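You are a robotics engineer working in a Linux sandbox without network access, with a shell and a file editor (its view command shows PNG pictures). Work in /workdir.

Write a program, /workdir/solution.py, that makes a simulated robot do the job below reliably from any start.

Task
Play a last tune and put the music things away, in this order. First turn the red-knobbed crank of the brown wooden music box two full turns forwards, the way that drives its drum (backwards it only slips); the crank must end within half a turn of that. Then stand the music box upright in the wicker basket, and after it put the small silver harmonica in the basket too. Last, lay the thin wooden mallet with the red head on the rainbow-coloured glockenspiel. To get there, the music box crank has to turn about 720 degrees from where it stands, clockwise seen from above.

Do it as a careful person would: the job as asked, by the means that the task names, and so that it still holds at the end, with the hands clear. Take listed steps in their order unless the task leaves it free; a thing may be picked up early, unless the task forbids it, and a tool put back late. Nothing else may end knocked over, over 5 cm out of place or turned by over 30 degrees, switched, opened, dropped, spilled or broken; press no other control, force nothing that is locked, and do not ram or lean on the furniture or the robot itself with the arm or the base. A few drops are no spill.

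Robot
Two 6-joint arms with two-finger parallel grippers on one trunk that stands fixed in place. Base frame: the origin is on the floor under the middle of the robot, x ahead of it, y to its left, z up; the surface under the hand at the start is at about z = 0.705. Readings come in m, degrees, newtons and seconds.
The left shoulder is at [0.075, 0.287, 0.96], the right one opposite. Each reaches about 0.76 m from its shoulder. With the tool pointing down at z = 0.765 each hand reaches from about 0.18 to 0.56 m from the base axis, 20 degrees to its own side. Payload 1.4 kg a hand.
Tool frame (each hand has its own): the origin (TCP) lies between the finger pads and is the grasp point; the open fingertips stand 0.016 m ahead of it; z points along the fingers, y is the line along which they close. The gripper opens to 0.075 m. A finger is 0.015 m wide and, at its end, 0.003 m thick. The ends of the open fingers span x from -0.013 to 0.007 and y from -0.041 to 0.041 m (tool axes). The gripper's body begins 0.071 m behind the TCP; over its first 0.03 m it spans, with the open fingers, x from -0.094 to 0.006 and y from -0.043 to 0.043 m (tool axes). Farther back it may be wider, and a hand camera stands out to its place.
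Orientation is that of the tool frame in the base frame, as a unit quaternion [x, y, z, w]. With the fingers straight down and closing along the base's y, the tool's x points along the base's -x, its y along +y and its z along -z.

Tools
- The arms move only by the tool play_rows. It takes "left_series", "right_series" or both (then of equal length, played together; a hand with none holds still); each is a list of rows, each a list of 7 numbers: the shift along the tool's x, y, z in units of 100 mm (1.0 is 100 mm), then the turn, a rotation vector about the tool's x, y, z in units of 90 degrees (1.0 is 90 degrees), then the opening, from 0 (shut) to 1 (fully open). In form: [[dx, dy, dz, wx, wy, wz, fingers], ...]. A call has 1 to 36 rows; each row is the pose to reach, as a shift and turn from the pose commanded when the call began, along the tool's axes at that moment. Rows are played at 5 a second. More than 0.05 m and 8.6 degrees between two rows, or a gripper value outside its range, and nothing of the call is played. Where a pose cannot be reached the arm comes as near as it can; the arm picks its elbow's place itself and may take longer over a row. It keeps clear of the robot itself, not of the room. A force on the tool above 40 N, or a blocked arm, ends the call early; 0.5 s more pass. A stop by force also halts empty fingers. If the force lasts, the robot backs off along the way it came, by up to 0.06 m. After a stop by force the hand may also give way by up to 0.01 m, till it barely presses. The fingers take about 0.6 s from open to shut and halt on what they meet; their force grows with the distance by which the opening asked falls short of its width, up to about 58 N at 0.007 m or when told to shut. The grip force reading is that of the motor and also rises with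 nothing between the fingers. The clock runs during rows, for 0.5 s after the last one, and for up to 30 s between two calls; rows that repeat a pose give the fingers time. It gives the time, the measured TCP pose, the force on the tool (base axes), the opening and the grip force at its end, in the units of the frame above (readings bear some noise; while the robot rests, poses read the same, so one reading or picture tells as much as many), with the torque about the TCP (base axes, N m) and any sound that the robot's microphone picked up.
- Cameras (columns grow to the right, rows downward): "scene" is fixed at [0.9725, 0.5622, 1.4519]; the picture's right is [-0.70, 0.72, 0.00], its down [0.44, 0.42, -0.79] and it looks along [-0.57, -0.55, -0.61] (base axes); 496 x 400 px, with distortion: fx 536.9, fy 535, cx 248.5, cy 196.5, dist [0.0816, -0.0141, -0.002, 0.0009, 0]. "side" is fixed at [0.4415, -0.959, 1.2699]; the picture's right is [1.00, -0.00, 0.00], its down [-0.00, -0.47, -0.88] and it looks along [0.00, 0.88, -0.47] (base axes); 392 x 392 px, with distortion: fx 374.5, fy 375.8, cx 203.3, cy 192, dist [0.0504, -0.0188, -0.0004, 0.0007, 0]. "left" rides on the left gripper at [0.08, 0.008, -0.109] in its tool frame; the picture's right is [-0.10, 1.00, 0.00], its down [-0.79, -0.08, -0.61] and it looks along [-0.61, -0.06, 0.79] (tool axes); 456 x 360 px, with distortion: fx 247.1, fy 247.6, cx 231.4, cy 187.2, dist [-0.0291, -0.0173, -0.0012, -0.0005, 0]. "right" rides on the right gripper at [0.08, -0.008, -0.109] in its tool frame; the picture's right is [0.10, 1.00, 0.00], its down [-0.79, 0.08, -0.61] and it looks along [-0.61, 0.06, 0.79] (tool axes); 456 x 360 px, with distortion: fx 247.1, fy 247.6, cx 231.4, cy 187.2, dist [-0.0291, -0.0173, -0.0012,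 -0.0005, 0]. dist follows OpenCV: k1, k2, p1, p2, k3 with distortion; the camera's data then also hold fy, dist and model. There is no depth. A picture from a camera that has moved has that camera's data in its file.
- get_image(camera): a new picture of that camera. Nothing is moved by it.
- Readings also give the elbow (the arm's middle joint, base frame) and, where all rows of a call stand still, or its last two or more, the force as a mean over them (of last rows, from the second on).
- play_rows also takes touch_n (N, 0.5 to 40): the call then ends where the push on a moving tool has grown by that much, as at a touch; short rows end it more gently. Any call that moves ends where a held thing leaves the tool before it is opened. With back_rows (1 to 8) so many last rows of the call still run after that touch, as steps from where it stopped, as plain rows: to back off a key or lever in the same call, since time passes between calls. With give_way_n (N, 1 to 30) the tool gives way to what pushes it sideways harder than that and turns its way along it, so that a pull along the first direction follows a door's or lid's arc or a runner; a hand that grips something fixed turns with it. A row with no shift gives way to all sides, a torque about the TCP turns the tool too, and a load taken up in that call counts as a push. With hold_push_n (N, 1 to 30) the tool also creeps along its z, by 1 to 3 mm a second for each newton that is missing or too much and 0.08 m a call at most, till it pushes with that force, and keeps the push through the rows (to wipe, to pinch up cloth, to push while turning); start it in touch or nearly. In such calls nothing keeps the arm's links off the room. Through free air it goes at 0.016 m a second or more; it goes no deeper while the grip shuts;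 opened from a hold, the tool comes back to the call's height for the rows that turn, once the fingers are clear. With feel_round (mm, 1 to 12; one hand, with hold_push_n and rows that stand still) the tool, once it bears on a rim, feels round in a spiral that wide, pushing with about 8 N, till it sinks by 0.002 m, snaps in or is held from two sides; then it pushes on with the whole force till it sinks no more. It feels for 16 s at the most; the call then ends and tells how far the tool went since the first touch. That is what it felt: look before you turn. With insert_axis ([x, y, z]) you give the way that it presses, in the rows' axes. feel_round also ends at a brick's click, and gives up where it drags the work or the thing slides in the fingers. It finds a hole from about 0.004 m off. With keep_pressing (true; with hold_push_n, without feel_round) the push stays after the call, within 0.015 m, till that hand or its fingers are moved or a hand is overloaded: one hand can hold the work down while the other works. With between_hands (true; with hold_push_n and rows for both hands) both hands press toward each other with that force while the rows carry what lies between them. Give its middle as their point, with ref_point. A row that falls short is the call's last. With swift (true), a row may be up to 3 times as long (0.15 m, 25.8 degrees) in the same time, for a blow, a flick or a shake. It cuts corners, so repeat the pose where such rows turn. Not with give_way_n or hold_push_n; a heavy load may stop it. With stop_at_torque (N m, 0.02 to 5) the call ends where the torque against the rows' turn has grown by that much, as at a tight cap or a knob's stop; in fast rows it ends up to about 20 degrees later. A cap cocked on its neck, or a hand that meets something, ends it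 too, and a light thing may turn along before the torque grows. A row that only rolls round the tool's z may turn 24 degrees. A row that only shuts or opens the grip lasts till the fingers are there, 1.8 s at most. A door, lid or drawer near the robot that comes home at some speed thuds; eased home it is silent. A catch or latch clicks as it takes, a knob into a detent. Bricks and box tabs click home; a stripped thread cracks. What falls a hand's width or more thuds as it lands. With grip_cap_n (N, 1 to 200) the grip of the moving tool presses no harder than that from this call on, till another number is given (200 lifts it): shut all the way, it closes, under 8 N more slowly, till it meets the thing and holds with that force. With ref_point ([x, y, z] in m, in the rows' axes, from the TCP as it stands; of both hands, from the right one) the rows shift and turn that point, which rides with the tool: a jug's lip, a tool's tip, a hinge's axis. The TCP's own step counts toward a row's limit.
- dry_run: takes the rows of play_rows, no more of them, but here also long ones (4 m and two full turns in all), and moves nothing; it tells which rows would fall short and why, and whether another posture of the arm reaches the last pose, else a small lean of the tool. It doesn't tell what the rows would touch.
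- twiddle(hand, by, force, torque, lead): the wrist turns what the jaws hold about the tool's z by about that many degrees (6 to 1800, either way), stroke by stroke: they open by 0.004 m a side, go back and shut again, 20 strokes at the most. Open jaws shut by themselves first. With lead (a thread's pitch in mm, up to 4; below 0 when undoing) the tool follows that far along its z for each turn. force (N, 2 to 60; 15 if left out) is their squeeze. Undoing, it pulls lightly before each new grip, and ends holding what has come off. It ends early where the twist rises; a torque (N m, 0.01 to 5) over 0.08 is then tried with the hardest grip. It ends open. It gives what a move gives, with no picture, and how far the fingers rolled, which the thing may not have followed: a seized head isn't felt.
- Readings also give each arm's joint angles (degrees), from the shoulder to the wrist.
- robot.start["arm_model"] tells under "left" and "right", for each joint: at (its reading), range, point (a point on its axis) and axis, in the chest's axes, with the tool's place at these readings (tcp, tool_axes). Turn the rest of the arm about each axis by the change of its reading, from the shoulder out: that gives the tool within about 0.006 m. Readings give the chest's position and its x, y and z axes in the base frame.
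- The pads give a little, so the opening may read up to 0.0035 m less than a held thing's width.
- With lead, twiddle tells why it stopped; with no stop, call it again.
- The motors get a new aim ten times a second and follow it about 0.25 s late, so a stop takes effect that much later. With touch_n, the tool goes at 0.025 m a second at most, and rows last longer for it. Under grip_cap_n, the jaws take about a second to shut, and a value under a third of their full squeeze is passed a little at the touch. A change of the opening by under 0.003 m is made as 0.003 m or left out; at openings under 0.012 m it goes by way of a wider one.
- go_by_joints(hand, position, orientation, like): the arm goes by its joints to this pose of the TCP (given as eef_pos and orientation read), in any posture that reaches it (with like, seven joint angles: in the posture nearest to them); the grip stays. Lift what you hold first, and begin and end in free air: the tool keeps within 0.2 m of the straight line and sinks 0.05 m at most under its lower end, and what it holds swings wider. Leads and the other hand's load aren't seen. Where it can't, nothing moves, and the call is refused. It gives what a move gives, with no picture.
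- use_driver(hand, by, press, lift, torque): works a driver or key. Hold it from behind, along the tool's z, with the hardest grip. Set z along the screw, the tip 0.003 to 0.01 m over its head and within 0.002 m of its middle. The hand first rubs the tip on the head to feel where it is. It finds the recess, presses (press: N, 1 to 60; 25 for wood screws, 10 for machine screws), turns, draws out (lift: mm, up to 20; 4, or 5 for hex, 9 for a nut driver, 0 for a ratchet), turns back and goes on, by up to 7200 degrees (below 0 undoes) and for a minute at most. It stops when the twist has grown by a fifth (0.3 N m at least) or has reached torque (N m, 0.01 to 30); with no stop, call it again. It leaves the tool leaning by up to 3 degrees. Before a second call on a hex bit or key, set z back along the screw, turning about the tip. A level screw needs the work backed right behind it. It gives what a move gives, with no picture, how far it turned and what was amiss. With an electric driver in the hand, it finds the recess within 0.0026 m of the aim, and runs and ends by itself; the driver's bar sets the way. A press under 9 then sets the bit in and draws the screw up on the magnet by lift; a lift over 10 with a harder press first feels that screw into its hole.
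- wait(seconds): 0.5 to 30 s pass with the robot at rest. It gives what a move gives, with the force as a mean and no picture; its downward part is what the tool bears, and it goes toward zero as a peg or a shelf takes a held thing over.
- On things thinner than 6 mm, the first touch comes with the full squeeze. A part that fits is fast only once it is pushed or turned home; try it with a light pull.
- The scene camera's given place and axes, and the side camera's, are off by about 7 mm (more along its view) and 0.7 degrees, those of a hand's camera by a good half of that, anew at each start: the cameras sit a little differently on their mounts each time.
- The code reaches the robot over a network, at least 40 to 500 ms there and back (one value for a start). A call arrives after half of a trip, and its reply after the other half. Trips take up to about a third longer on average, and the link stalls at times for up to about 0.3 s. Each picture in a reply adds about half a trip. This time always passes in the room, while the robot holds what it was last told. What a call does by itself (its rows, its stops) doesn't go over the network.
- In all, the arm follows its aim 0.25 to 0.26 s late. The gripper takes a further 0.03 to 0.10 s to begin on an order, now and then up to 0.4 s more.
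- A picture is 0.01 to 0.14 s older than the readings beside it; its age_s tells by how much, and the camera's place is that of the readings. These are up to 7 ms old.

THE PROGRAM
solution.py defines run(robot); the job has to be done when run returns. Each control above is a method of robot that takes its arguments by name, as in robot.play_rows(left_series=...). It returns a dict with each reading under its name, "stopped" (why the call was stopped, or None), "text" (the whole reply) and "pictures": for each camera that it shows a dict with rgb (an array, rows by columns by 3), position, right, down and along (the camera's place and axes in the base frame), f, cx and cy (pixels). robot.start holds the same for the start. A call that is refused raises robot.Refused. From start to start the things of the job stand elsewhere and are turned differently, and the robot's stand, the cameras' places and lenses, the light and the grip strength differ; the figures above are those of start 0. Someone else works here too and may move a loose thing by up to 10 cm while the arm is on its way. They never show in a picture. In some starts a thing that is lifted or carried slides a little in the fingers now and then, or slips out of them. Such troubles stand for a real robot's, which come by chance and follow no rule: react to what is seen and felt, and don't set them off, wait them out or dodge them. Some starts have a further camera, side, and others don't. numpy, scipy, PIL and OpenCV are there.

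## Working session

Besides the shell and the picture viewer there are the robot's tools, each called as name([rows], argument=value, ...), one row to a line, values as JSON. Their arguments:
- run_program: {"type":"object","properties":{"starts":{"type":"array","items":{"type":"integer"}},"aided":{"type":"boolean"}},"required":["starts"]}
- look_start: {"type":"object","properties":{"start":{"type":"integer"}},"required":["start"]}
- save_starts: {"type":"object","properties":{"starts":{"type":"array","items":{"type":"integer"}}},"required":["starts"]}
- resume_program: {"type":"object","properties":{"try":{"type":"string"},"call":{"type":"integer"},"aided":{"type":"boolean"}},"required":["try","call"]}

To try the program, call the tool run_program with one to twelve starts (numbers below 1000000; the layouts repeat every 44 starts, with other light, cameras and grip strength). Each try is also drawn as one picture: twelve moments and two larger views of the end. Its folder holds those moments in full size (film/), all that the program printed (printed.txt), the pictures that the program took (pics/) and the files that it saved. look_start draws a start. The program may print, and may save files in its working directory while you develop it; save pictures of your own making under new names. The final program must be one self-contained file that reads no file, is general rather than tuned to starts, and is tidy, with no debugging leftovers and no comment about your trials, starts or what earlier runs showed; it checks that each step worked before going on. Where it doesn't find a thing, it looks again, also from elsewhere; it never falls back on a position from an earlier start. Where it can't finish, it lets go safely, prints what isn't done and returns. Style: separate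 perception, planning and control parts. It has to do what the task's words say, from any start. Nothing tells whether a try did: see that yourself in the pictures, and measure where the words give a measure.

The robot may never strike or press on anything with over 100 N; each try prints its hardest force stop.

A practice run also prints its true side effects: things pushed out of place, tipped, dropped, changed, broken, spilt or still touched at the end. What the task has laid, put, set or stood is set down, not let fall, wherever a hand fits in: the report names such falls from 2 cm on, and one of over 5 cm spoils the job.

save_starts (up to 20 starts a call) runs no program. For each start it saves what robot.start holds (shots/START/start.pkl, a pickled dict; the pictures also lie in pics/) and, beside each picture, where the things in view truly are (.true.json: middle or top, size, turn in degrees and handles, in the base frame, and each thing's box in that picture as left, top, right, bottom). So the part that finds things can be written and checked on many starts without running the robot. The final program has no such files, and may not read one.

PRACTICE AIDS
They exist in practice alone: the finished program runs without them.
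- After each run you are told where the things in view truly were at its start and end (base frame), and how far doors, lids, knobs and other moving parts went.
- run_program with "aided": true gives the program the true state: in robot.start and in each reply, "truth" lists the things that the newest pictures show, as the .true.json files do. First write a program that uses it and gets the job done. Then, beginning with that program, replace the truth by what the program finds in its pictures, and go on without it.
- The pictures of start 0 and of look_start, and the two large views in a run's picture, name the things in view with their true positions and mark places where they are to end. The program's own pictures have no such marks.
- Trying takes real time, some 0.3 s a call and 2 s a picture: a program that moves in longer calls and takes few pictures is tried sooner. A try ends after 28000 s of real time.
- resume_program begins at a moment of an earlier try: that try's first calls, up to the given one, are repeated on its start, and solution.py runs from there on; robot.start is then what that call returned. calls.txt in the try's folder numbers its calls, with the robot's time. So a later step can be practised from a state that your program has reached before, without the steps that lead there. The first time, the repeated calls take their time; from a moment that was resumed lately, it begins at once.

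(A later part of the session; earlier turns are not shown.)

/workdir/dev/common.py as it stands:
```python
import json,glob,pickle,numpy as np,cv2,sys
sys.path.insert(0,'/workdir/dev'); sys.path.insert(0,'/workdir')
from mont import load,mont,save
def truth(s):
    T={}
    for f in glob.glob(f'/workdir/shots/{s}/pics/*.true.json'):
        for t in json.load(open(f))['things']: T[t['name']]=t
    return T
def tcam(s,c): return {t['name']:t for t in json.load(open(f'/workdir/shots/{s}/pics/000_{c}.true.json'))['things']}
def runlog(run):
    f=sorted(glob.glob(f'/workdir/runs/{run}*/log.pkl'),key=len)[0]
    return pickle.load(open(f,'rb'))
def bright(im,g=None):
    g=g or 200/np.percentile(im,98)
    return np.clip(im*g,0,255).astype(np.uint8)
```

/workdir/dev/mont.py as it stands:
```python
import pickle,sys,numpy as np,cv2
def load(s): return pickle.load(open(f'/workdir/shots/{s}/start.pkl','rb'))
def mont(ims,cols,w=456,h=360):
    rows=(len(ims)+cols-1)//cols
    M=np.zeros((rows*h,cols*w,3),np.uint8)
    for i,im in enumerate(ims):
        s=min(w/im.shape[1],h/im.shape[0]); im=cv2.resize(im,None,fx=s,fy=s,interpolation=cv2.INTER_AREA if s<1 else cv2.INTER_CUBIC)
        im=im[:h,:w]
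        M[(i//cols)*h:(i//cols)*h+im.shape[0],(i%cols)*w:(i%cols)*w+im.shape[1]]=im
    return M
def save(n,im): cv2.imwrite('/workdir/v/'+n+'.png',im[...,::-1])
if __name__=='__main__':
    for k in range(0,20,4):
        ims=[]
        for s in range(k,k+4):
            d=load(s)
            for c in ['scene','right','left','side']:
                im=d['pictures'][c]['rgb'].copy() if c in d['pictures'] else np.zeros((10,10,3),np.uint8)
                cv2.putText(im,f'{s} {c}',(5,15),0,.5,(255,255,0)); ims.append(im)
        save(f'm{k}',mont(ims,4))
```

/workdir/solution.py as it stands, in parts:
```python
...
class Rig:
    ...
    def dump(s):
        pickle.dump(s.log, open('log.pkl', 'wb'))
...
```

View /workdir/v/a.png

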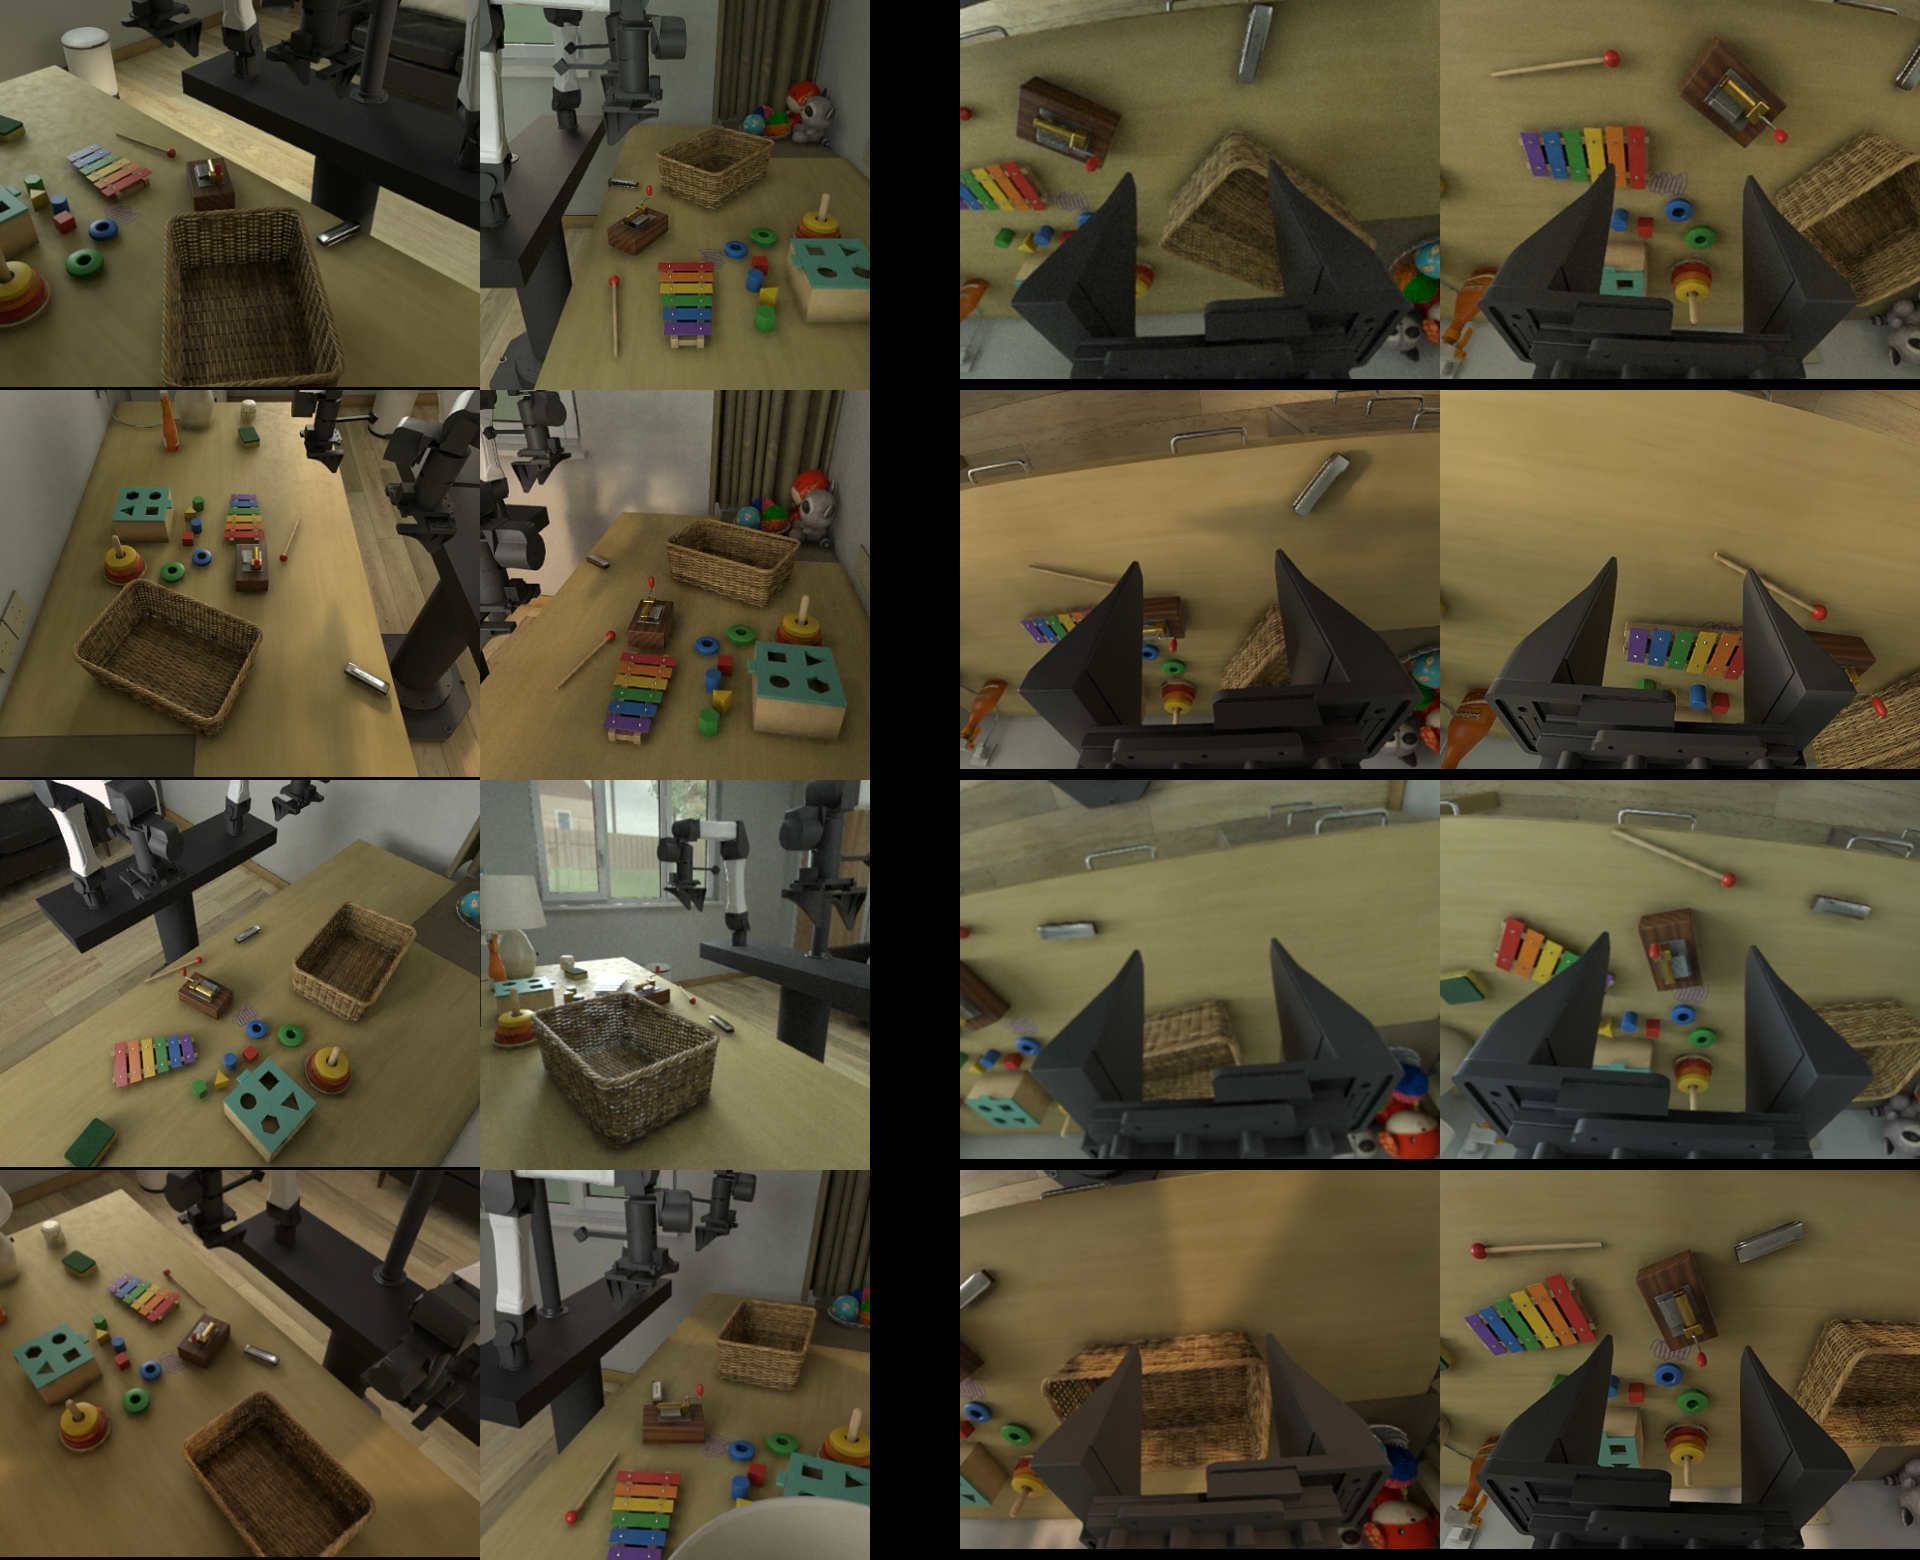

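```bash
mkdir -p /workdir/dev/src && cd /workdir/dev/src && cat > 10_geometry.py <<'EOF'
# ======================================================================================
# Geometry. Frames are 4 x 4 matrices; lengths are in metres and angles in radians.
# All helpers also take stacks of frames.
# ======================================================================================

X, Y, Z = np.eye(3)
DEG = np.pi / 180


def unit(v):
    return v / np.maximum(np.linalg.norm(v, axis=-1, keepdims=True), 1e-12)


def wrap(angle):
    return (angle + np.pi) % (2 * np.pi) - np.pi


def vector(x, y, z):
    return np.stack(np.broadcast_arrays(x, y, z), -1).astype(float)


def shift(offset):
    offset = np.asarray(offset, float)
    frame = np.tile(np.eye(4), offset.shape[:-1] + (1, 1))
    frame[..., :3, 3] = offset
    return frame


def turn(axis, angle):
    """The frame that turns by an angle about an axis through the origin."""
    rotvec = np.asarray(axis) * np.asarray(angle, float)[..., None]
    frame = shift(np.zeros_like(rotvec))
    frame[..., :3, :3] = Rotation.from_rotvec(rotvec.reshape(-1, 3)).as_matrix().reshape(frame[..., :3, :3].shape)
    return frame


def from_axes(axes, position):
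    frame = shift(position)
    frame[:3, :3] = Rotation.from_matrix(np.transpose(axes)).as_matrix()
    return frame


def level(x, y, z, yaw):
    return shift(vector(x, y, z)) @ turn(Z, yaw)


def downward(yaw, tilt=0.0):
    """A tool with its fingers down, tilted about the line along which they close."""
    return turn(Z, yaw) @ turn(Y, np.pi - np.asarray(tilt))


def inverse(frame):
    back = np.zeros_like(frame)
    back[..., :3, :3] = np.swapaxes(frame[..., :3, :3], -1, -2)
    back[..., 3, 3] = 1
    return back @ shift(-frame[..., :3, 3])


def carry(frame, points):
    """Points given in a frame, expressed in that frame's parent."""
    return np.asarray(points) @ np.swapaxes(frame[..., :3, :3], -1, -2) + frame[..., None, :3, 3]


def from_twist(twist):
    return shift(twist[:3]) @ turn(twist[3:], 1.0)


def to_twist(frame):
    return np.r_[frame[:3, 3], Rotation.from_matrix(frame[:3, :3]).as_rotvec()]


def yaw_of(frame):
    return np.arctan2(frame[..., 1, 0], frame[..., 0, 0])


def tilt_of(frame):
    return np.arccos(np.clip(frame[..., 2, 2], -1, 1))


def grid(*ranges):
    """All combinations of the given values, as one flat array for each range."""
    return [values.ravel() for values in np.meshgrid(*ranges, indexing="ij")]


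def block(xs, ys, zs):
    return np.stack(grid(xs, ys, zs), -1)


def lathe(profile, sides=20):
    """Corners of a round solid about the z axis, from (height, radius) pairs."""
    around = np.linspace(0, 2 * np.pi, sides, endpoint=False)
    return np.vstack([vector(radius * np.cos(around), radius * np.sin(around), z) for z, radius in profile])
EOF
cat > 20_kinematics.py <<'EOF'
class Arm:
    """Kinematics of one arm: a turning shoulder, three joints in one plane, a swing and a roll."""

    def __init__(self, model, chest):
        self.used = [i for i, (low, high) in enumerate(model["range"]) if high > low]
        self.at = np.radians(model["at"])[self.used]
        self.low, self.high = np.radians(model["range"])[self.used].T
        self.points = p = np.array(model["point"])[self.used] + chest
        self.axes = a = unit(np.array(model["axis"])[self.used])
        self.tool = from_axes(model["tool_axes"], np.array(model["tcp"]) + chest)
        wrist = p[5] + a[5] * np.dot(p[4] - p[5], a[5])
        self.wrist = carry(inverse(self.tool), [wrist])[0]
        self.offset = np.linalg.norm((p[1] - p[0])[:2])
        self.upper, self.fore, self.neck = np.linalg.norm([p[2] - p[1], p[3] - p[2], wrist - p[3]], axis=1)
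        side = np.sign(a[0, 2])
        self.signs = np.array([side, 1, 1, 1, side, side])
        self.zero = self.at - self.signs * self._angles(self.tool)[0]

    def links(self, joints):
        """How each link has moved away from the model's posture."""
        moved = [np.eye(4)]
        for i, (point, axis) in enumerate(zip(self.points, self.axes)):
            moved.append(moved[-1] @ shift(point) @ turn(axis, joints[..., i] - self.at[i]) @ shift(-point))
        return moved[1:]

    def pose(self, joints):
        return self.links(joints)[-1] @ self.tool

    def solve(self, tool):
        """Joint angles for a tool frame, and the length of arm left over."""
        angles, spare = self._angles(tool)
        middle = (self.low + self.high) / 2
        return middle + wrap(self.zero + self.signs * angles - middle), spare

    def _angles(self, tool):
        x, z = tool[..., :3, 0], tool[..., :3, 2]
        wrist = tool[..., :3, :3] @ self.wrist + tool[..., :3, 3]
        away = wrist - self.points[0]
        bearing = np.arctan2(away[..., 1], away[..., 0])
        outward = vector(np.cos(bearing), np.sin(bearing), 0)
        across = np.cross(Z, outward)
        pitch = np.pi - np.arctan2((z * outward).sum(-1), -z[..., 2])
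        swing = np.arcsin(np.clip((z * across).sum(-1), -1, 1))
        hinge = unit(np.cross(z, across))
        roll = np.arctan2(-(np.cross(hinge, x) * z).sum(-1), -(hinge * x).sum(-1))
        out = np.hypot(away[..., 0], away[..., 1]) - self.offset - self.neck * np.sin(pitch)
        up = wrist[..., 2] - self.points[1, 2] - self.neck * np.cos(pitch)
        span = np.hypot(out, up)
        cosine = (span ** 2 - self.upper ** 2 - self.fore ** 2) / (2 * self.upper * self.fore)
        bend = np.arccos(np.clip(cosine, -1, 1))
        lift = np.arctan2(out, up) - np.arctan2(self.fore * np.sin(bend), self.upper + self.fore * np.cos(bend))
        return np.stack([bearing, lift, bend, pitch - lift - bend, -swing, roll], -1), self.upper + self.fore - span
EOF
cat > 00_head.py <<'EOF'
"""Wind the music box, put it and the harmonica in the basket, and lay the mallet on the glockenspiel."""

from dataclasses import dataclass

import cv2
import numpy as np
from scipy import ndimage
from scipy.spatial.transform import Rotation
EOF
cd /workdir/dev; cat > core.py <<'EOF'
import glob
def src(*only):
    return '\n\n'.join(open(f).read() for f in sorted(glob.glob('/workdir/dev/src/*.py')) if not only or f.split('/')[-1][:2] in only)
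def use(g,*only):
    for f in sorted(glob.glob('/workdir/dev/src/*.py')):
        if not only or f.split('/')[-1][:2] in only: exec(compile(open(f).read(),f,'exec'),g)
EOF
python -c "
from common import *; import core; core.use(globals())
np.set_printoptions(precision=3,suppress=True,linewidth=200)
d=load(0)
for h in ('left','right'):
    A=Arm(d['arm_model'][h],d['chest position']); print(np.degrees(A.low),np.degrees(A.high),np.degrees(A.at),A.wrist); print(A.points)
    q=A.at+np.random.randn(5,6)*.2; print(abs(A.solve(A.pose(q))[0]-q).max())
for s in range(44):
    t=truth(s); print(s,*['%s(%.2f %.2f %d)'%(k,*t[n]['centre'][:2],t[n]['yaw']) for k,n in (('B','music box'),('K','wicker basket'),('H','harmonica'),('M','glockenspiel mallet'),('G','toy glockenspiel')) if n in t])
"
```

```text
[-148.  -88.    2.  -88.    2. -118.] [173. 118. 175.  88. 178. 118.] [41.65 13.01 79.66 87.98 90.37 41.45] [-0.044 -0.    -0.166]
[[0.06  0.3   0.919]
 [0.075 0.287 0.96 ]
 [0.119 0.247 1.217]
 [0.304 0.083 1.266]
 [0.333 0.057 1.191]
 [0.303 0.084 1.157]]
8.008937448544806e-05
[-148.  -88.    2.  -88.    2. -118.] [173. 118. 175.  88. 178. 118.] [11.65  8.02 85.38 86.44 89.63 11.73] [-0.044 -0.    -0.166]
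[[ 0.06  -0.3    0.919]
 [ 0.08  -0.296  0.96 ]
 [ 0.116 -0.288  1.222]
 [ 0.359 -0.238  1.267]
 [ 0.398 -0.23   1.193]
 [ 0.359 -0.238  1.158]]
0.00010108931239227736
0 B(0.34 -0.15 56) K(0.57 0.17 49) H(0.26 0.15 -14) M(0.32 -0.41 100) G(0.46 -0.38 -90)
1 B(0.64 -0.02 90) K(0.82 0.28 -26) H(0.37 0.31 146) M(0.51 -0.15 70) G(0.66 -0.24 -90)
2 B(0.46 0.17 92) K(0.60 0.43 0) H(0.38 0.49 78) M(0.42 -0.15 -74) G(0.56 -0.10 -90)
3 B(0.47 -0.07 -153) K(0.65 0.26 71) H(0.35 0.29 -154) M(0.29 -0.16 92) G(0.49 -0.28 -73)
4 B(0.55 0.01 -124) K(0.58 0.32 -8) H(0.33 0.26 -94) M(0.41 -0.16 82) G(0.57 -0.21 83)
5 B(0.45 -0.03 -11) K(0.65 0.27 -93) H(0.32 0.24 -96) M(0.34 -0.30 52) G(0.51 -0.29 -90)
6 B(0.49 -0.00 -6) K(0.59 0.36 -80) H(0.30 0.41 -96) M(0.31 -0.01 -109) G(0.52 -0.26 -68)
7 B(0.46 -0.24 -127) K(0.58 0.25 -15) H(0.27 -0.02 159) M(0.27 -0.33 134) G(0.44 -0.45 -81)
8 B(0.57 -0.15 115) K(0.69 0.21 -75) H(0.37 0.14 -80) M(0.42 -0.25 -82) G(0.56 -0.43 -66)
9 B(0.50 -0.24 -165) K(0.74 0.16 -80) H(0.40 0.04 -95) M(0.34 -0.24 73) G(0.56 -0.46 61)
10 B(0.62 -0.02 90) K(0.69 0.37 96) H(0.35 0.22 -68) M(0.42 -0.27 130) G(0.64 -0.24 -90)
11 B(0.45 -0.20 55) K(0.53 0.21 -161) H(0.29 -0.06 -68) M(0.36 -0.44 132) G(0.51 -0.47 -90)
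12 B(0.48 -0.05 87) K(0.68 0.23 -18) H(0.32 0.19 -115) M(0.41 -0.38 44) G(0.58 -0.34 -90)
13 B(0.30 -0.00 92) K(0.51 0.23 89) H(0.28 0.13 -159) M(0.24 -0.24 95) G(0.47 -0.21 95)
14 B(0.47 -0.07 59) K(0.69 0.26 10) H(0.38 0.18 -17) M(0.35 -0.38 92) G(0.56 -0.29 -90)
15 B(0.46 0.12 -117) K(0.50 0.41 0) H(0.25 0.38 -177) M(0.27 -0.15 130) G(0.45 -0.13 -75)
16 B(0.45 -0.16 -143) K(0.62 0.20 135) H(0.31 0.17 146) M(0.32 -0.45 -82) G(0.50 -0.38 -99)
17 B(0.34 0.05 11) K(0.57 0.28 -89) H(0.26 0.33 -111) M(0.24 -0.19 86) G(0.43 -0.30 -100)
18 B(0.45 0.14 -49) K(0.50 0.44 0) H(0.23 0.42 78) M(0.30 -0.07 41) G(0.46 -0.10 -90)
19 B(0.48 -0.09 -18) K(0.56 0.20 73) H(0.30 0.13 -169) M(0.39 -0.42 91) G(0.50 -0.45 -75)
20 B(0.42 -0.23 22) K(0.56 0.21 89) H(0.32 -0.09 113) M(0.34 -0.45 -88) G(0.46 -0.49 -74)
21 B(0.57 -0.09 65) K(0.70 0.27 92) H(0.37 0.23 65) M(0.41 -0.20 71) G(0.56 -0.32 -90)
22 B(0.48 -0.10 180) K(0.60 0.16 86) H(0.31 0.22 -107) M(0.29 -0.27 102) G(0.52 -0.39 87)
23 B(0.63 -0.07 90) K(0.62 0.36 8) H(0.36 0.13 -44) M(0.40 -0.25 -19) G(0.65 -0.29 -90)
24 B(0.62 -0.12 90) K(0.74 0.24 167) H(0.42 0.20 58) M(0.46 -0.43 117) G(0.64 -0.34 -90)
25 B(0.37 -0.19 -137) K(0.55 0.09 -3) H(0.30 0.12 39) M(0.23 -0.35 -96) G(0.45 -0.49 110)
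26 B(0.49 0.09 -88) K(0.64 0.36 -90) H(0.39 0.30 15) M(0.44 -0.12 -81) G(0.55 -0.15 91)
27 B(0.48 -0.24 136) K(0.65 0.10 24) H(0.36 0.10 -62) M(0.30 -0.32 73) G(0.49 -0.50 74)
28 B(0.38 -0.14 -151) K(0.56 0.23 -41) H(0.28 0.06 95) M(0.38 -0.36 75) G(0.51 -0.45 -90)
29 B(0.39 0.01 104) K(0.61 0.33 163) H(0.24 0.32 85) M(0.30 -0.15 -89) G(0.46 -0.22 -105)
30 B(0.50 -0.20 -68) K(0.61 0.11 -3) H(0.35 0.10 -38) M(0.36 -0.20 -117) G(0.52 -0.44 -114)
31 B(0.39 -0.11 -173) K(0.64 0.15 25) H(0.28 0.02 86) M(0.35 -0.39 73) G(0.51 -0.40 87)
32 B(0.40 0.01 -79) K(0.67 0.22 68) H(0.30 0.17 -74) M(0.34 -0.38 107) G(0.51 -0.32 79)
33 B(0.37 -0.07 177) K(0.66 0.27 -66) H(0.34 0.14 13) M(0.35 -0.36 -104) G(0.51 -0.27 -90)
34 B(0.48 0.01 -158) K(0.67 0.30 73) H(0.35 0.29 -105) M(0.45 -0.33 -59) G(0.60 -0.24 -90)
35 B(0.36 -0.04 148) K(0.64 0.30 126) H(0.30 0.20 72) M(0.37 -0.28 117) G(0.52 -0.25 94)
36 B(0.49 -0.27 -162) K(0.57 0.20 177) H(0.39 -0.12 19) M(0.32 -0.41 118) G(0.47 -0.47 -82)
37 B(0.45 0.20 -46) K(0.55 0.48 0) H(0.30 0.35 83) M(0.33 -0.14 78) G(0.50 -0.13 118)
38 B(0.47 -0.04 147) K(0.69 0.26 -104) H(0.34 0.08 -106) M(0.41 -0.43 9) G(0.61 -0.34 -90)
39 B(0.46 0.19 15) K(0.50 0.41 0) H(0.28 0.23 39) M(0.29 -0.21 118) G(0.45 -0.07 82)
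40 B(0.61 -0.12 90) K(0.80 0.20 -176) H(0.51 0.06 140) M(0.41 -0.28 -167) G(0.63 -0.34 -90)
41 B(0.48 -0.25 -86) K(0.62 0.07 173) H(0.34 0.16 -8) M(0.33 -0.42 50) G(0.52 -0.48 -105)
42 B(0.43 0.03 -39) K(0.67 0.33 11) H(0.29 0.21 -79) M(0.38 -0.18 73) G(0.52 -0.18 -80)
43 B(0.59 -0.07 90) K(0.74 0.31 -151) H(0.42 0.12 164) M(0.43 -0.25 -69) G(0.61 -0.29 -90)
```

```bash
cd /workdir/dev && cat > e5.py <<'EOF'
import pickle
FRICTION=np.radians([.25,.7,.35,.28,.4,.33])
LOG=[]
class Hand:
    def __init__(s,robot,side,st):
        s.r,s.side,s.st=robot,side,st; s.arm=Arm(robot.start['arm_model'][side],robot.start['chest position']); s.lead=np.zeros(6); s.opening=1.
    def read(s):
        r=s.st['r']; return from_axes(Rotation.from_quat(r[s.side+'_orientation']).as_matrix().T,r[s.side+'_eef_pos'])
    def joints(s): return s.arm.solve(s.read())[0]
    def follow(s,path,stride=.04,opening=None):
        if opening is not None: s.opening=opening
        path=np.vstack([s.joints(),path]); t=np.r_[0,np.cumsum(np.abs(np.diff(path,axis=0)).max(1)+1e-6)]
        u=np.linspace(0,t[-1],int(t[-1]/.005)+2); q=np.stack([np.interp(u,t,c) for c in path.T],1)
        leads=[s.lead]
        for d in np.diff(q,axis=0): leads.append(np.clip(leads[-1]+3*d,-FRICTION,FRICTION))
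        s.lead=leads[-1]; q=q+leads; T=s.arm.pose(q); D=inverse(T[:-1])@T[1:]
        c=np.r_[0,np.cumsum(np.maximum(np.linalg.norm(D[:,:3,3],axis=1)/stride,Rotation.from_matrix(D[:,:3,:3]).magnitude()/(8*DEG))+1e-6)]
        u=np.r_[np.linspace(0,c[-1],int(c[-1])+2),c[-1]]; T=s.arm.pose(np.stack([np.interp(u,c,k) for k in q.T],1))
        for i in range(0,len(T)-1,36):
            rows=[[*(to_twist(d)*np.repeat([10,2/np.pi],3)).tolist(),s.opening] for d in inverse(T[i])@T[i+1:i+37]]
            s.st['r']=s.r.play_rows(**{s.side+'_series':rows})
            if s.st['r']['stopped']: print('stop',s.st['r']['stopped']);break
def run(robot):
    st={'r':robot.start}; H={h:Hand(robot,h,st) for h in('left','right')}; tr={t['name']:t for t in robot.start['truth']}
    rng=np.random.default_rng(int(tr['music box']['centre'][0]*1e4))
    def pic(c,tag,goal=None):
        r=robot.get_image(camera=c);LOG.append(dict(tag=tag,cam=c,pic=r['pictures'][c],truth=r['truth'],state={k:v for k,v in st['r'].items() if k!='pictures'},goal=goal))
    park={'left':shift([.15,.52,1.0])@downward(60*DEG),'right':shift([.15,-.52,1.0])@downward(-60*DEG)}
    def go(h,T):
        A=H[h].arm;q0=H[h].joints();q1=A.solve(T)[0]
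        def hi(q):
            q=q.copy()
            while A.pose(q)[2,3]<.92: q[1]-=.02
            return q
        H[h].follow([hi(q0),hi(q1),q1])
    for h in H: go(h,park[h])
    pic('scene','parked')
    for h,names in(('right',['glockenspiel mallet','toy glockenspiel','music box']),('left',['harmonica','wicker basket'])):
        A=H[h].arm;K=np.array(tr['wicker basket']['centre']);B=np.array(tr['music box']['centre'])
        for n in names:
            for dist in {'wicker basket':(.45,.4,.35,.3),'toy glockenspiel':(.35,.25,.2),'music box':(.35,.25)}.get(n,(.3,.2,.17)):
                N=3000;R=downward(rng.uniform(-2,2,N),0);R=turn(vector(*rng.normal(size=(2,N)),0),np.full(N,.35))@R
                a=rng.uniform(8,22,N)*DEG;ray=vector(-np.sin(a),rng.normal(size=N)*.1,np.cos(a))
                T=shift(np.array(tr[n]['centre'])-(R[:,:3,:3]@(dist*ray+[.08,0,-.109])[...,None])[...,0])@R
                q,sp=A.solve(T);P=carry(T,[[0,.04,.016],[0,-.04,.016],[-.09,.06,-.055],[-.09,-.06,-.055],[.09,0,-.09]])
                floor=np.where(np.linalg.norm(P[...,:2]-K[:2],axis=-1)<.26,.875,np.where(np.linalg.norm(P[...,:2]-B[:2],axis=-1)<.14,.86,.755))
                ok=(sp>.02)&(q>A.low+.1).all(1)&(q<A.high-.1).all(1)&(P[...,2]>floor).all(1)&(P[...,0]>.19).all(1)&(T[:,2,2]<-.6)
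                if ok.any():
                    T=T[np.argmax(ok)];go(h,T);pic(h,n,T)
        go(h,park[h])
    pickle.dump(LOG,open('log.pkl','wb'))
EOF
cat src/00* src/10* src/20* e5.py > ../solution.py
```

```text
(no output)
```

run_program(starts=[9,20,1,37,24,28], aided=true)

```text
start 9: the program ran to its end; ended at 75 s after 35 calls; force stops 0; side effects: none; picture: runs/009_start9/film.png
truly, at the start (base frame, m): music box crank middle [0.45, -0.262, 0.812], turned to -0.0 degrees (shut 0.0, open 360.0); music box middle [0.503, -0.236, 0.744], turned -165.0 degrees; basket top [0.736, 0.156, 0.713], turned -80.0 degrees; harmonica middle [0.396, 0.044, 0.715], turned -95.0 degrees; wicker basket middle [0.736, 0.156, 0.77], turned -80.0 degrees; glockenspiel mallet middle [0.344, -0.24, 0.713], turned 73.0 degrees; toy glockenspiel middle [0.558, -0.46, 0.718], turned 61.0 degrees; music box drum middle [0.513, -0.245, 0.769], turned to 0.0 degrees (shut 0.0, open 360.0)
truly, at the end (base frame, m): music box crank middle [0.45, -0.262, 0.812], turned to -0.0 degrees (shut 0.0, open 360.0); music box middle [0.503, -0.236, 0.744], turned -165.0 degrees; basket top [0.736, 0.156, 0.713], turned -80.0 degrees; harmonica middle [0.396, 0.044, 0.715], turned -95.0 degrees; wicker basket middle [0.736, 0.156, 0.77], turned -80.0 degrees; glockenspiel mallet middle [0.344, -0.24, 0.713], turned 73.0 degrees; toy glockenspiel middle [0.558, -0.46, 0.718], turned 61.0 degrees
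truly, parts that move: music box crank turns from 0 (shut) to 360 (open) degrees: -0 at the start, -0 to -0 on the way, -0 at the end; music box drum turns from 0 (shut) to 360 (open) degrees: 0 at the start, 0 to 0 on the way, 0 at the end; middle birch drawer slides from 0 (shut) to 304 (open) mm: 0 at the start, 0 to 0 on the way, 0 at the end; shape sorter lid turns from 0 (shut) to 115 (open) degrees: -0 at the start, -0 to -0 on the way, -0 at the end; left birch drawer slides from 0 (shut) to 304 (open) mm: 0 at the start, 0 to 0 on the way, 0 at the end

start 20: the program ran to its end; ended at 72 s after 35 calls; force stops 0; side effects: none; picture: runs/009_start20/film.png
truly, at the start (base frame, m): music box crank middle [0.467, -0.195, 0.812], turned to -0.0 degrees (shut 0.0, open 360.0); music box middle [0.417, -0.227, 0.744], turned 22.0 degrees; basket top [0.559, 0.21, 0.713], turned 89.0 degrees; harmonica middle [0.321, -0.094, 0.715], turned 113.0 degrees; wicker basket middle [0.559, 0.21, 0.77], turned 89.0 degrees; glockenspiel mallet middle [0.335, -0.447, 0.713], turned -88.0 degrees; toy glockenspiel middle [0.457, -0.492, 0.718], turned -74.0 degrees; music box drum middle [0.406, -0.22, 0.769], turned to 0.0 degrees (shut 0.0, open 360.0); blue stacking ring middle [0.585, -0.247, 0.714], turned -90.0 degrees; blue cylinder block middle [0.608, -0.37, 0.724], turned -73.0 degrees; red cube block middle [0.63, -0.317, 0.721], turned -90.0 degrees
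truly, at the end (base frame, m): music box crank middle [0.467, -0.195, 0.812], turned to -0.0 degrees (shut 0.0, open 360.0); music box middle [0.417, -0.227, 0.744], turned 22.0 degrees; basket top [0.559, 0.21, 0.713], turned 89.0 degrees; harmonica middle [0.321, -0.094, 0.715], turned 113.0 degrees; wicker basket middle [0.559, 0.21, 0.77], turned 89.0 degrees; glockenspiel mallet middle [0.335, -0.447, 0.713], turned -88.0 degrees; toy glockenspiel middle [0.507, -0.427, 0.718], turned -75.0 degrees
truly, parts that move: music box crank turns from 0 (shut) to 360 (open) degrees: -0 at the start, -0 to -0 on the way, -0 at the end; music box drum turns from 0 (shut) to 360 (open) degrees: 0 at the start, 0 to 0 on the way, 0 at the end; middle birch drawer slides from 0 (shut) to 304 (open) mm: 0 at the start, 0 to 0 on the way, 0 at the end; shape sorter lid turns from 0 (shut) to 115 (open) degrees: -0 at the start, -0 to -0 on the way, -0 at the end; left birch drawer slides from 0 (shut) to 304 (open) mm: 0 at the start, 0 to 0 on the way, 0 at the end

start 1: the program ran to its end; ended at 75 s after 35 calls; force stops 0; side effects: none; picture: runs/009_start1/film.png
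truly, at the start (base frame, m): music box crank middle [0.624, 0.038, 0.812], turned to -0.0 degrees (shut 0.0, open 360.0); music box middle [0.635, -0.02, 0.744], turned 90.0 degrees; basket top [0.82, 0.282, 0.713], turned -26.0 degrees; harmonica middle [0.374, 0.313, 0.715], turned 146.0 degrees; wicker basket middle [0.82, 0.282, 0.77], turned -26.0 degrees; glockenspiel mallet middle [0.511, -0.15, 0.713], turned 70.0 degrees; toy glockenspiel middle [0.655, -0.24, 0.718], turned -90.0 degrees; middle birch drawer middle [0.481, -0.278, 0.591], slid to 0.0 (shut 0.0, open 0.304); music box drum middle [0.624, -0.027, 0.769], turned to 0.0 degrees (shut 0.0, open 360.0); green hexagon block middle [0.803, -0.299, 0.724], turned -39.0 degrees; blue cylinder block middle [0.803, -0.193, 0.724], turned -73.0 degrees
truly, at the end (base frame, m): music box crank middle [0.624, 0.038, 0.812], turned to -0.0 degrees (shut 0.0, open 360.0); music box middle [0.635, -0.02, 0.744], turned 90.0 degrees; basket top [0.82, 0.282, 0.713], turned -26.0 degrees; harmonica middle [0.374, 0.313, 0.715], turned 146.0 degrees; wicker basket middle [0.82, 0.282, 0.77], turned -26.0 degrees; glockenspiel mallet middle [0.511, -0.15, 0.713], turned 70.0 degrees; toy glockenspiel middle [0.655, -0.24, 0.718], turned -90.0 degrees
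truly, parts that move: music box crank turns from 0 (shut) to 360 (open) degrees: -0 at the start, -0 to -0 on the way, -0 at the end; middle birch drawer slides from 0 (shut) to 304 (open) mm: 0 at the start, 0 to 0 on the way, 0 at the end; music box drum turns from 0 (shut) to 360 (open) degrees: 0 at the start, 0 to 0 on the way, 0 at the end; left birch drawer slides from 0 (shut) to 304 (open) mm: 0 at the start, 0 to 0 on the way, 0 at the end; shape sorter lid turns from 0 (shut) to 115 (open) degrees: -0 at the start, -0 to -0 on the way, -0 at the end

start 37: the program ran to its end; ended at 72 s after 35 calls; force stops 0; side effects: none; picture: runs/009_start37/film.png
truly, at the start (base frame, m): music box crank middle [0.494, 0.17, 0.812], turned to -0.0 degrees (shut 0.0, open 360.0); music box middle [0.445, 0.204, 0.744], turned -46.0 degrees; basket top [0.55, 0.48, 0.713], turned 0.0 degrees; harmonica middle [0.303, 0.351, 0.715], turned 83.0 degrees; wicker basket middle [0.55, 0.48, 0.77], turned 0.0 degrees; glockenspiel mallet middle [0.334, -0.141, 0.713], turned 78.0 degrees; toy glockenspiel middle [0.501, -0.131, 0.718], turned 118.0 degrees; middle birch drawer middle [0.431, -0.278, 0.591], slid to 0.0 (shut 0.0, open 0.304); music box drum middle [0.448, 0.217, 0.769], turned to 0.0 degrees (shut 0.0, open 360.0); green hexagon block middle [0.658, -0.119, 0.724], turned -39.0 degrees; yellow triangle block middle [0.685, -0.063, 0.724], turned -56.0 degrees; blue cylinder block middle [0.658, -0.013, 0.724], turned -73.0 degrees
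truly, at the end (base frame, m): music box crank middle [0.494, 0.17, 0.812], turned to -0.0 degrees (shut 0.0, open 360.0); music box middle [0.445, 0.204, 0.744], turned -46.0 degrees; basket top [0.55, 0.48, 0.713], turned 0.0 degrees; harmonica middle [0.303, 0.351, 0.715], turned 83.0 degrees; wicker basket middle [0.55, 0.48, 0.77], turned 0.0 degrees; glockenspiel mallet middle [0.334, -0.141, 0.713], turned 78.0 degrees; toy glockenspiel middle [0.501, -0.131, 0.718], turned 118.0 degrees
truly, parts that move: music box crank turns from 0 (shut) to 360 (open) degrees: -0 at the start, -0 to -0 on the way, -0 at the end; middle birch drawer slides from 0 (shut) to 304 (open) mm: 0 at the start, 0 to 0 on the way, 0 at the end; music box drum turns from 0 (shut) to 360 (open) degrees: 0 at the start, 0 to 0 on the way, 0 at the end; left birch drawer slides from 0 (shut) to 304 (open) mm: 0 at the start, 0 to 0 on the way, 0 at the end; shape sorter lid turns from 0 (shut) to 115 (open) degrees: -0 at the start, -0 to -0 on the way, -0 at the end; top grey drawer slides from 0 (shut) to 296 (open) mm: 0 at the start, 0 to 0 on the way, 0 at the end

start 24: the program ran to its end; ended at 84 s after 35 calls; force stops 0; side effects: none; picture: runs/009_start24/film.png
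truly, at the start (base frame, m): music box crank middle [0.611, -0.062, 0.812], turned to -0.0 degrees (shut 0.0, open 360.0); music box middle [0.622, -0.12, 0.744], turned 90.0 degrees; basket top [0.739, 0.238, 0.713], turned 167.0 degrees; harmonica middle [0.425, 0.205, 0.715], turned 58.0 degrees; wicker basket middle [0.739, 0.238, 0.77], turned 167.0 degrees; glockenspiel mallet middle [0.455, -0.428, 0.713], turned 117.0 degrees; toy glockenspiel middle [0.642, -0.34, 0.718], turned -90.0 degrees
truly, at the end (base frame, m): music box crank middle [0.611, -0.062, 0.812], turned to -0.0 degrees (shut 0.0, open 360.0); music box middle [0.622, -0.12, 0.744], turned 90.0 degrees; basket top [0.739, 0.238, 0.713], turned 167.0 degrees; harmonica middle [0.425, 0.205, 0.715], turned 58.0 degrees; wicker basket middle [0.739, 0.238, 0.77], turned 167.0 degrees; glockenspiel mallet middle [0.455, -0.428, 0.713], turned 117.0 degrees; toy glockenspiel middle [0.642, -0.34, 0.718], turned -90.0 degrees
truly, parts that move: music box crank turns from 0 (shut) to 360 (open) degrees: -0 at the start, -0 to -0 on the way, -0 at the end; middle birch drawer slides from 0 (shut) to 304 (open) mm: 0 at the start, 0 to 0 on the way, 0 at the end; music box drum turns from 0 (shut) to 360 (open) degrees: 0 at the start, 0 to 0 on the way, 0 at the end; left birch drawer slides from 0 (shut) to 304 (open) mm: 0 at the start, 0 to 0 on the way, 0 at the end; small spray bottle trigger turns from 0 (shut) to 20 (open) degrees: -0 at the start, -0 to -0 on the way, -0 at the end; shape sorter lid turns from 0 (shut) to 115 (open) degrees: -0 at the start, -0 to -0 on the way, -0 at the end; top grey drawer slides from 0 (shut) to 296 (open) mm: 0 at the start, 0 to 0 on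 the way, 0 at the end

start 28: the program ran to its end; ended at 79 s after 35 calls; force stops 0; side effects: none; picture: runs/009_start28/film.png
truly, at the start (base frame, m): music box crank middle [0.33, -0.173, 0.812], turned to -0.0 degrees (shut 0.0, open 360.0); music box middle [0.376, -0.135, 0.744], turned -151.0 degrees; basket top [0.561, 0.233, 0.713], turned -41.0 degrees; harmonica middle [0.275, 0.062, 0.715], turned 95.0 degrees; wicker basket middle [0.561, 0.233, 0.77], turned -41.0 degrees; glockenspiel mallet middle [0.379, -0.359, 0.713], turned 75.0 degrees; toy glockenspiel middle [0.51, -0.45, 0.718], turned -90.0 degrees; music box drum middle [0.387, -0.141, 0.769], turned to 0.0 degrees (shut 0.0, open 360.0)
truly, at the end (base frame, m): music box crank middle [0.33, -0.173, 0.812], turned to -0.0 degrees (shut 0.0, open 360.0); music box middle [0.376, -0.135, 0.744], turned -151.0 degrees; basket top [0.561, 0.233, 0.713], turned -41.0 degrees; harmonica middle [0.275, 0.062, 0.715], turned 95.0 degrees; wicker basket middle [0.561, 0.233, 0.77], turned -41.0 degrees; glockenspiel mallet middle [0.379, -0.359, 0.713], turned 75.0 degrees; toy glockenspiel middle [0.51, -0.45, 0.718], turned -90.0 degrees
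truly, parts that move: music box crank turns from 0 (shut) to 360 (open) degrees: -0 at the start, -0 to -0 on the way, -0 at the end; music box drum turns from 0 (shut) to 360 (open) degrees: 0 at the start, 0 to 0 on the way, 0 at the end; middle birch drawer slides from 0 (shut) to 304 (open) mm: 0 at the start, 0 to 0 on the way, 0 at the end; shape sorter lid turns from 0 (shut) to 115 (open) degrees: -0 at the start, -0 to -0 on the way, -0 at the end; left birch drawer slides from 0 (shut) to 304 (open) mm: 0 at the start, 0 to 0 on the way, 0 at the end
```

```bash
ls /workdir/runs
```

```text
004_start0
005_start1
005_start13
005_start5
006_start0
007_start0
008_start0
009_start1
009_start20
009_start24
009_start28
009_start37
009_start9
```

```bash
cd /workdir/dev; rm -f ../v/a.png; python -c "
from common import *
ims=[]
for s in (9,20,37,28):
    L=runlog('009_start%d'%s)
    ims+=[bright(d['pic']['rgb']) for d in L if d['tag']=='wicker basket']
save('a',mont(ims,4))
"
```

```text
(no output)
```

View /workdir/v/a.png

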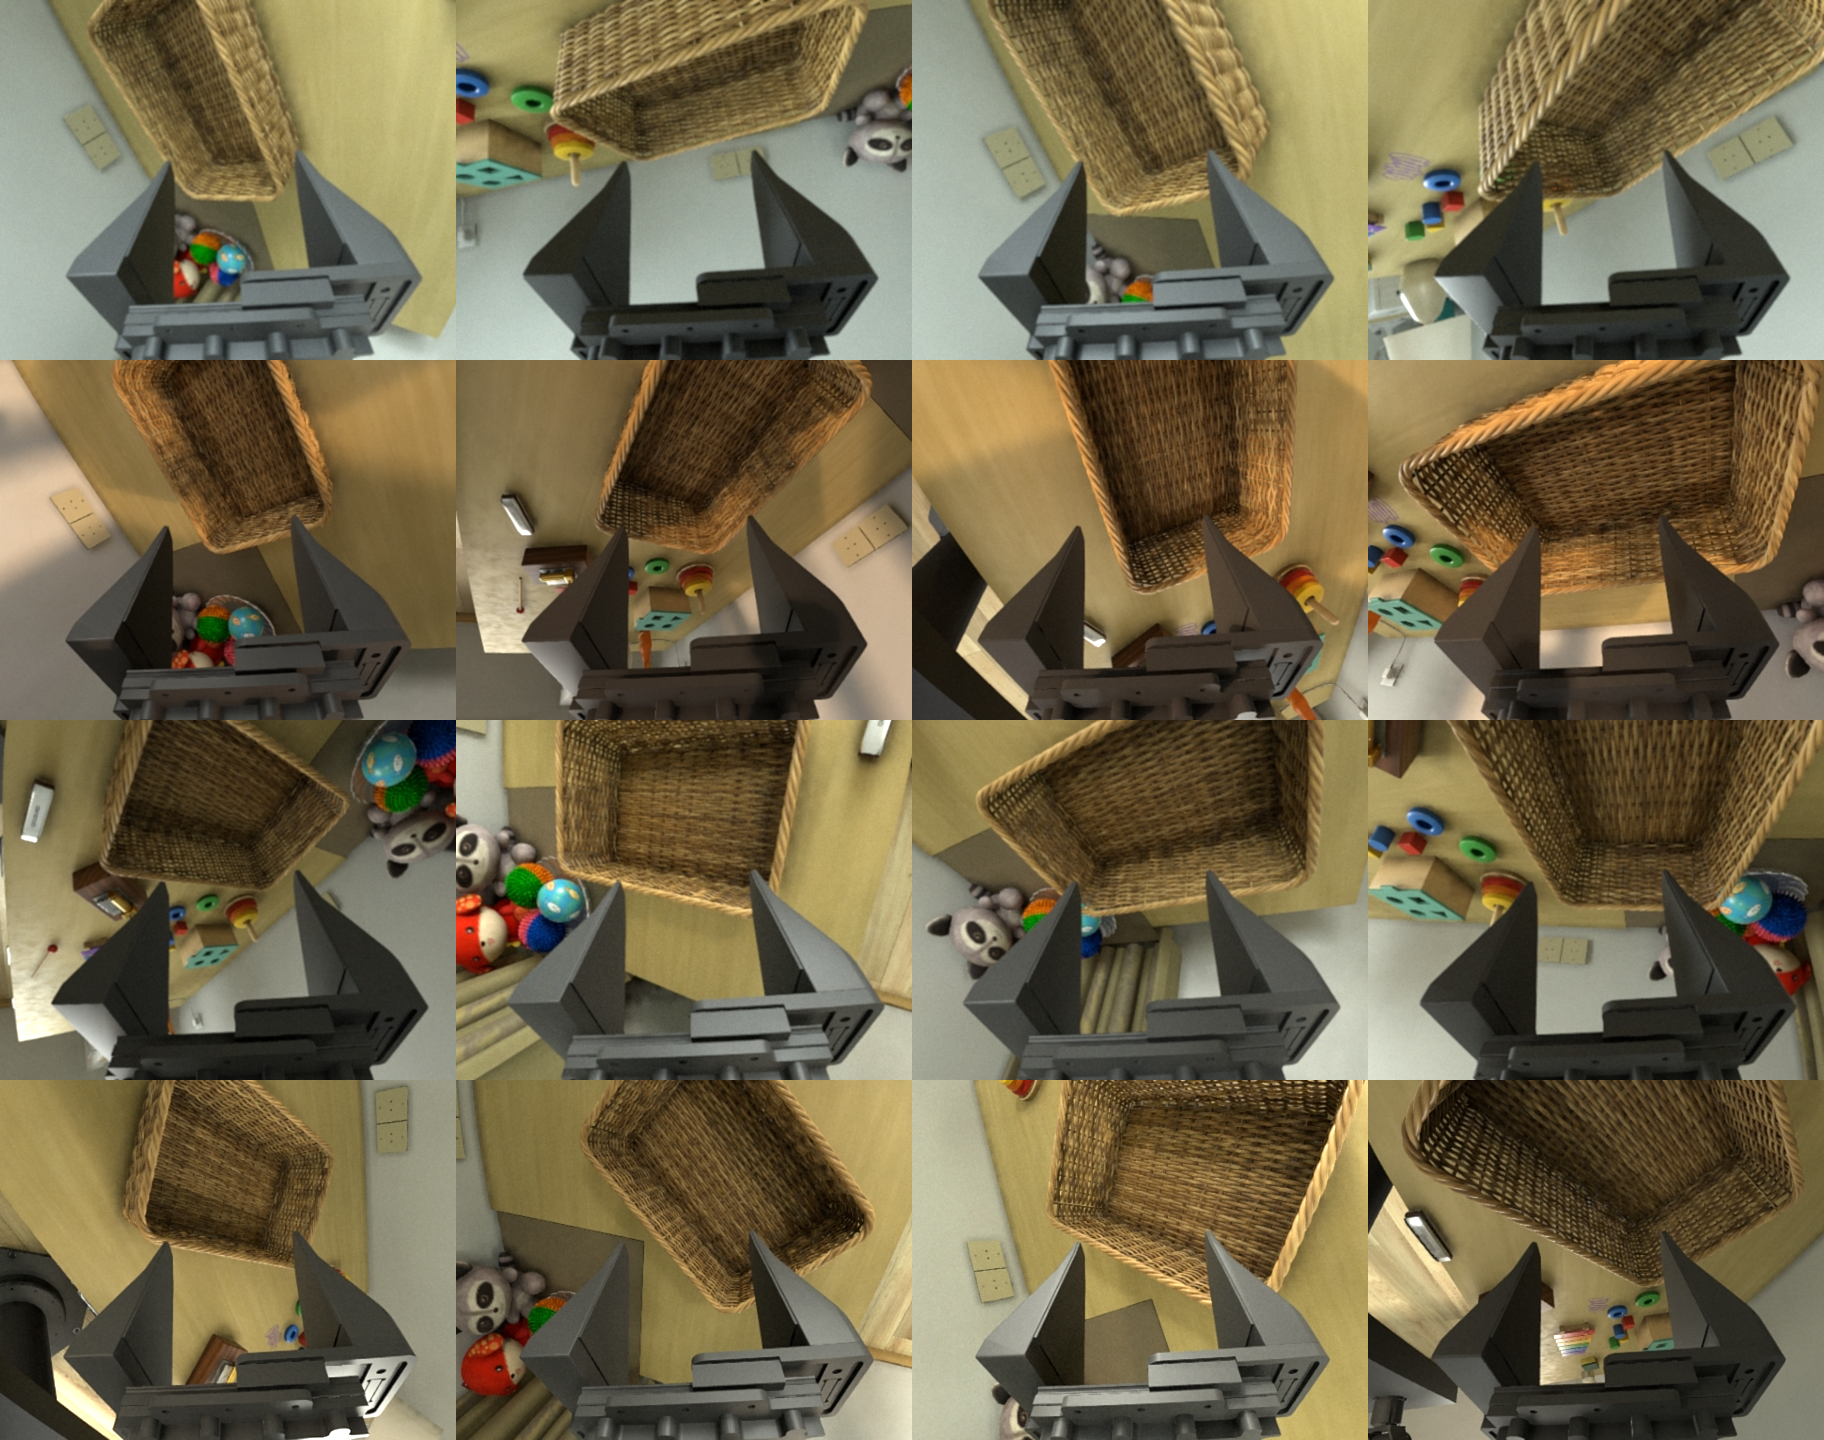

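```bash
cd /workdir/dev; rm -f ../v/a.png; python -c "
from common import *
ims=[]
for s in (9,20,37,24):
    L=runlog('009_start%d'%s)
    for n in ('glockenspiel mallet','toy glockenspiel','harmonica'):
        ims+=[bright(d['pic']['rgb'][:230,60:400]) for d in L if d['tag']==n][-2:]
save('a',mont(ims,4,476,322))
"
```

```text
(no output)
```

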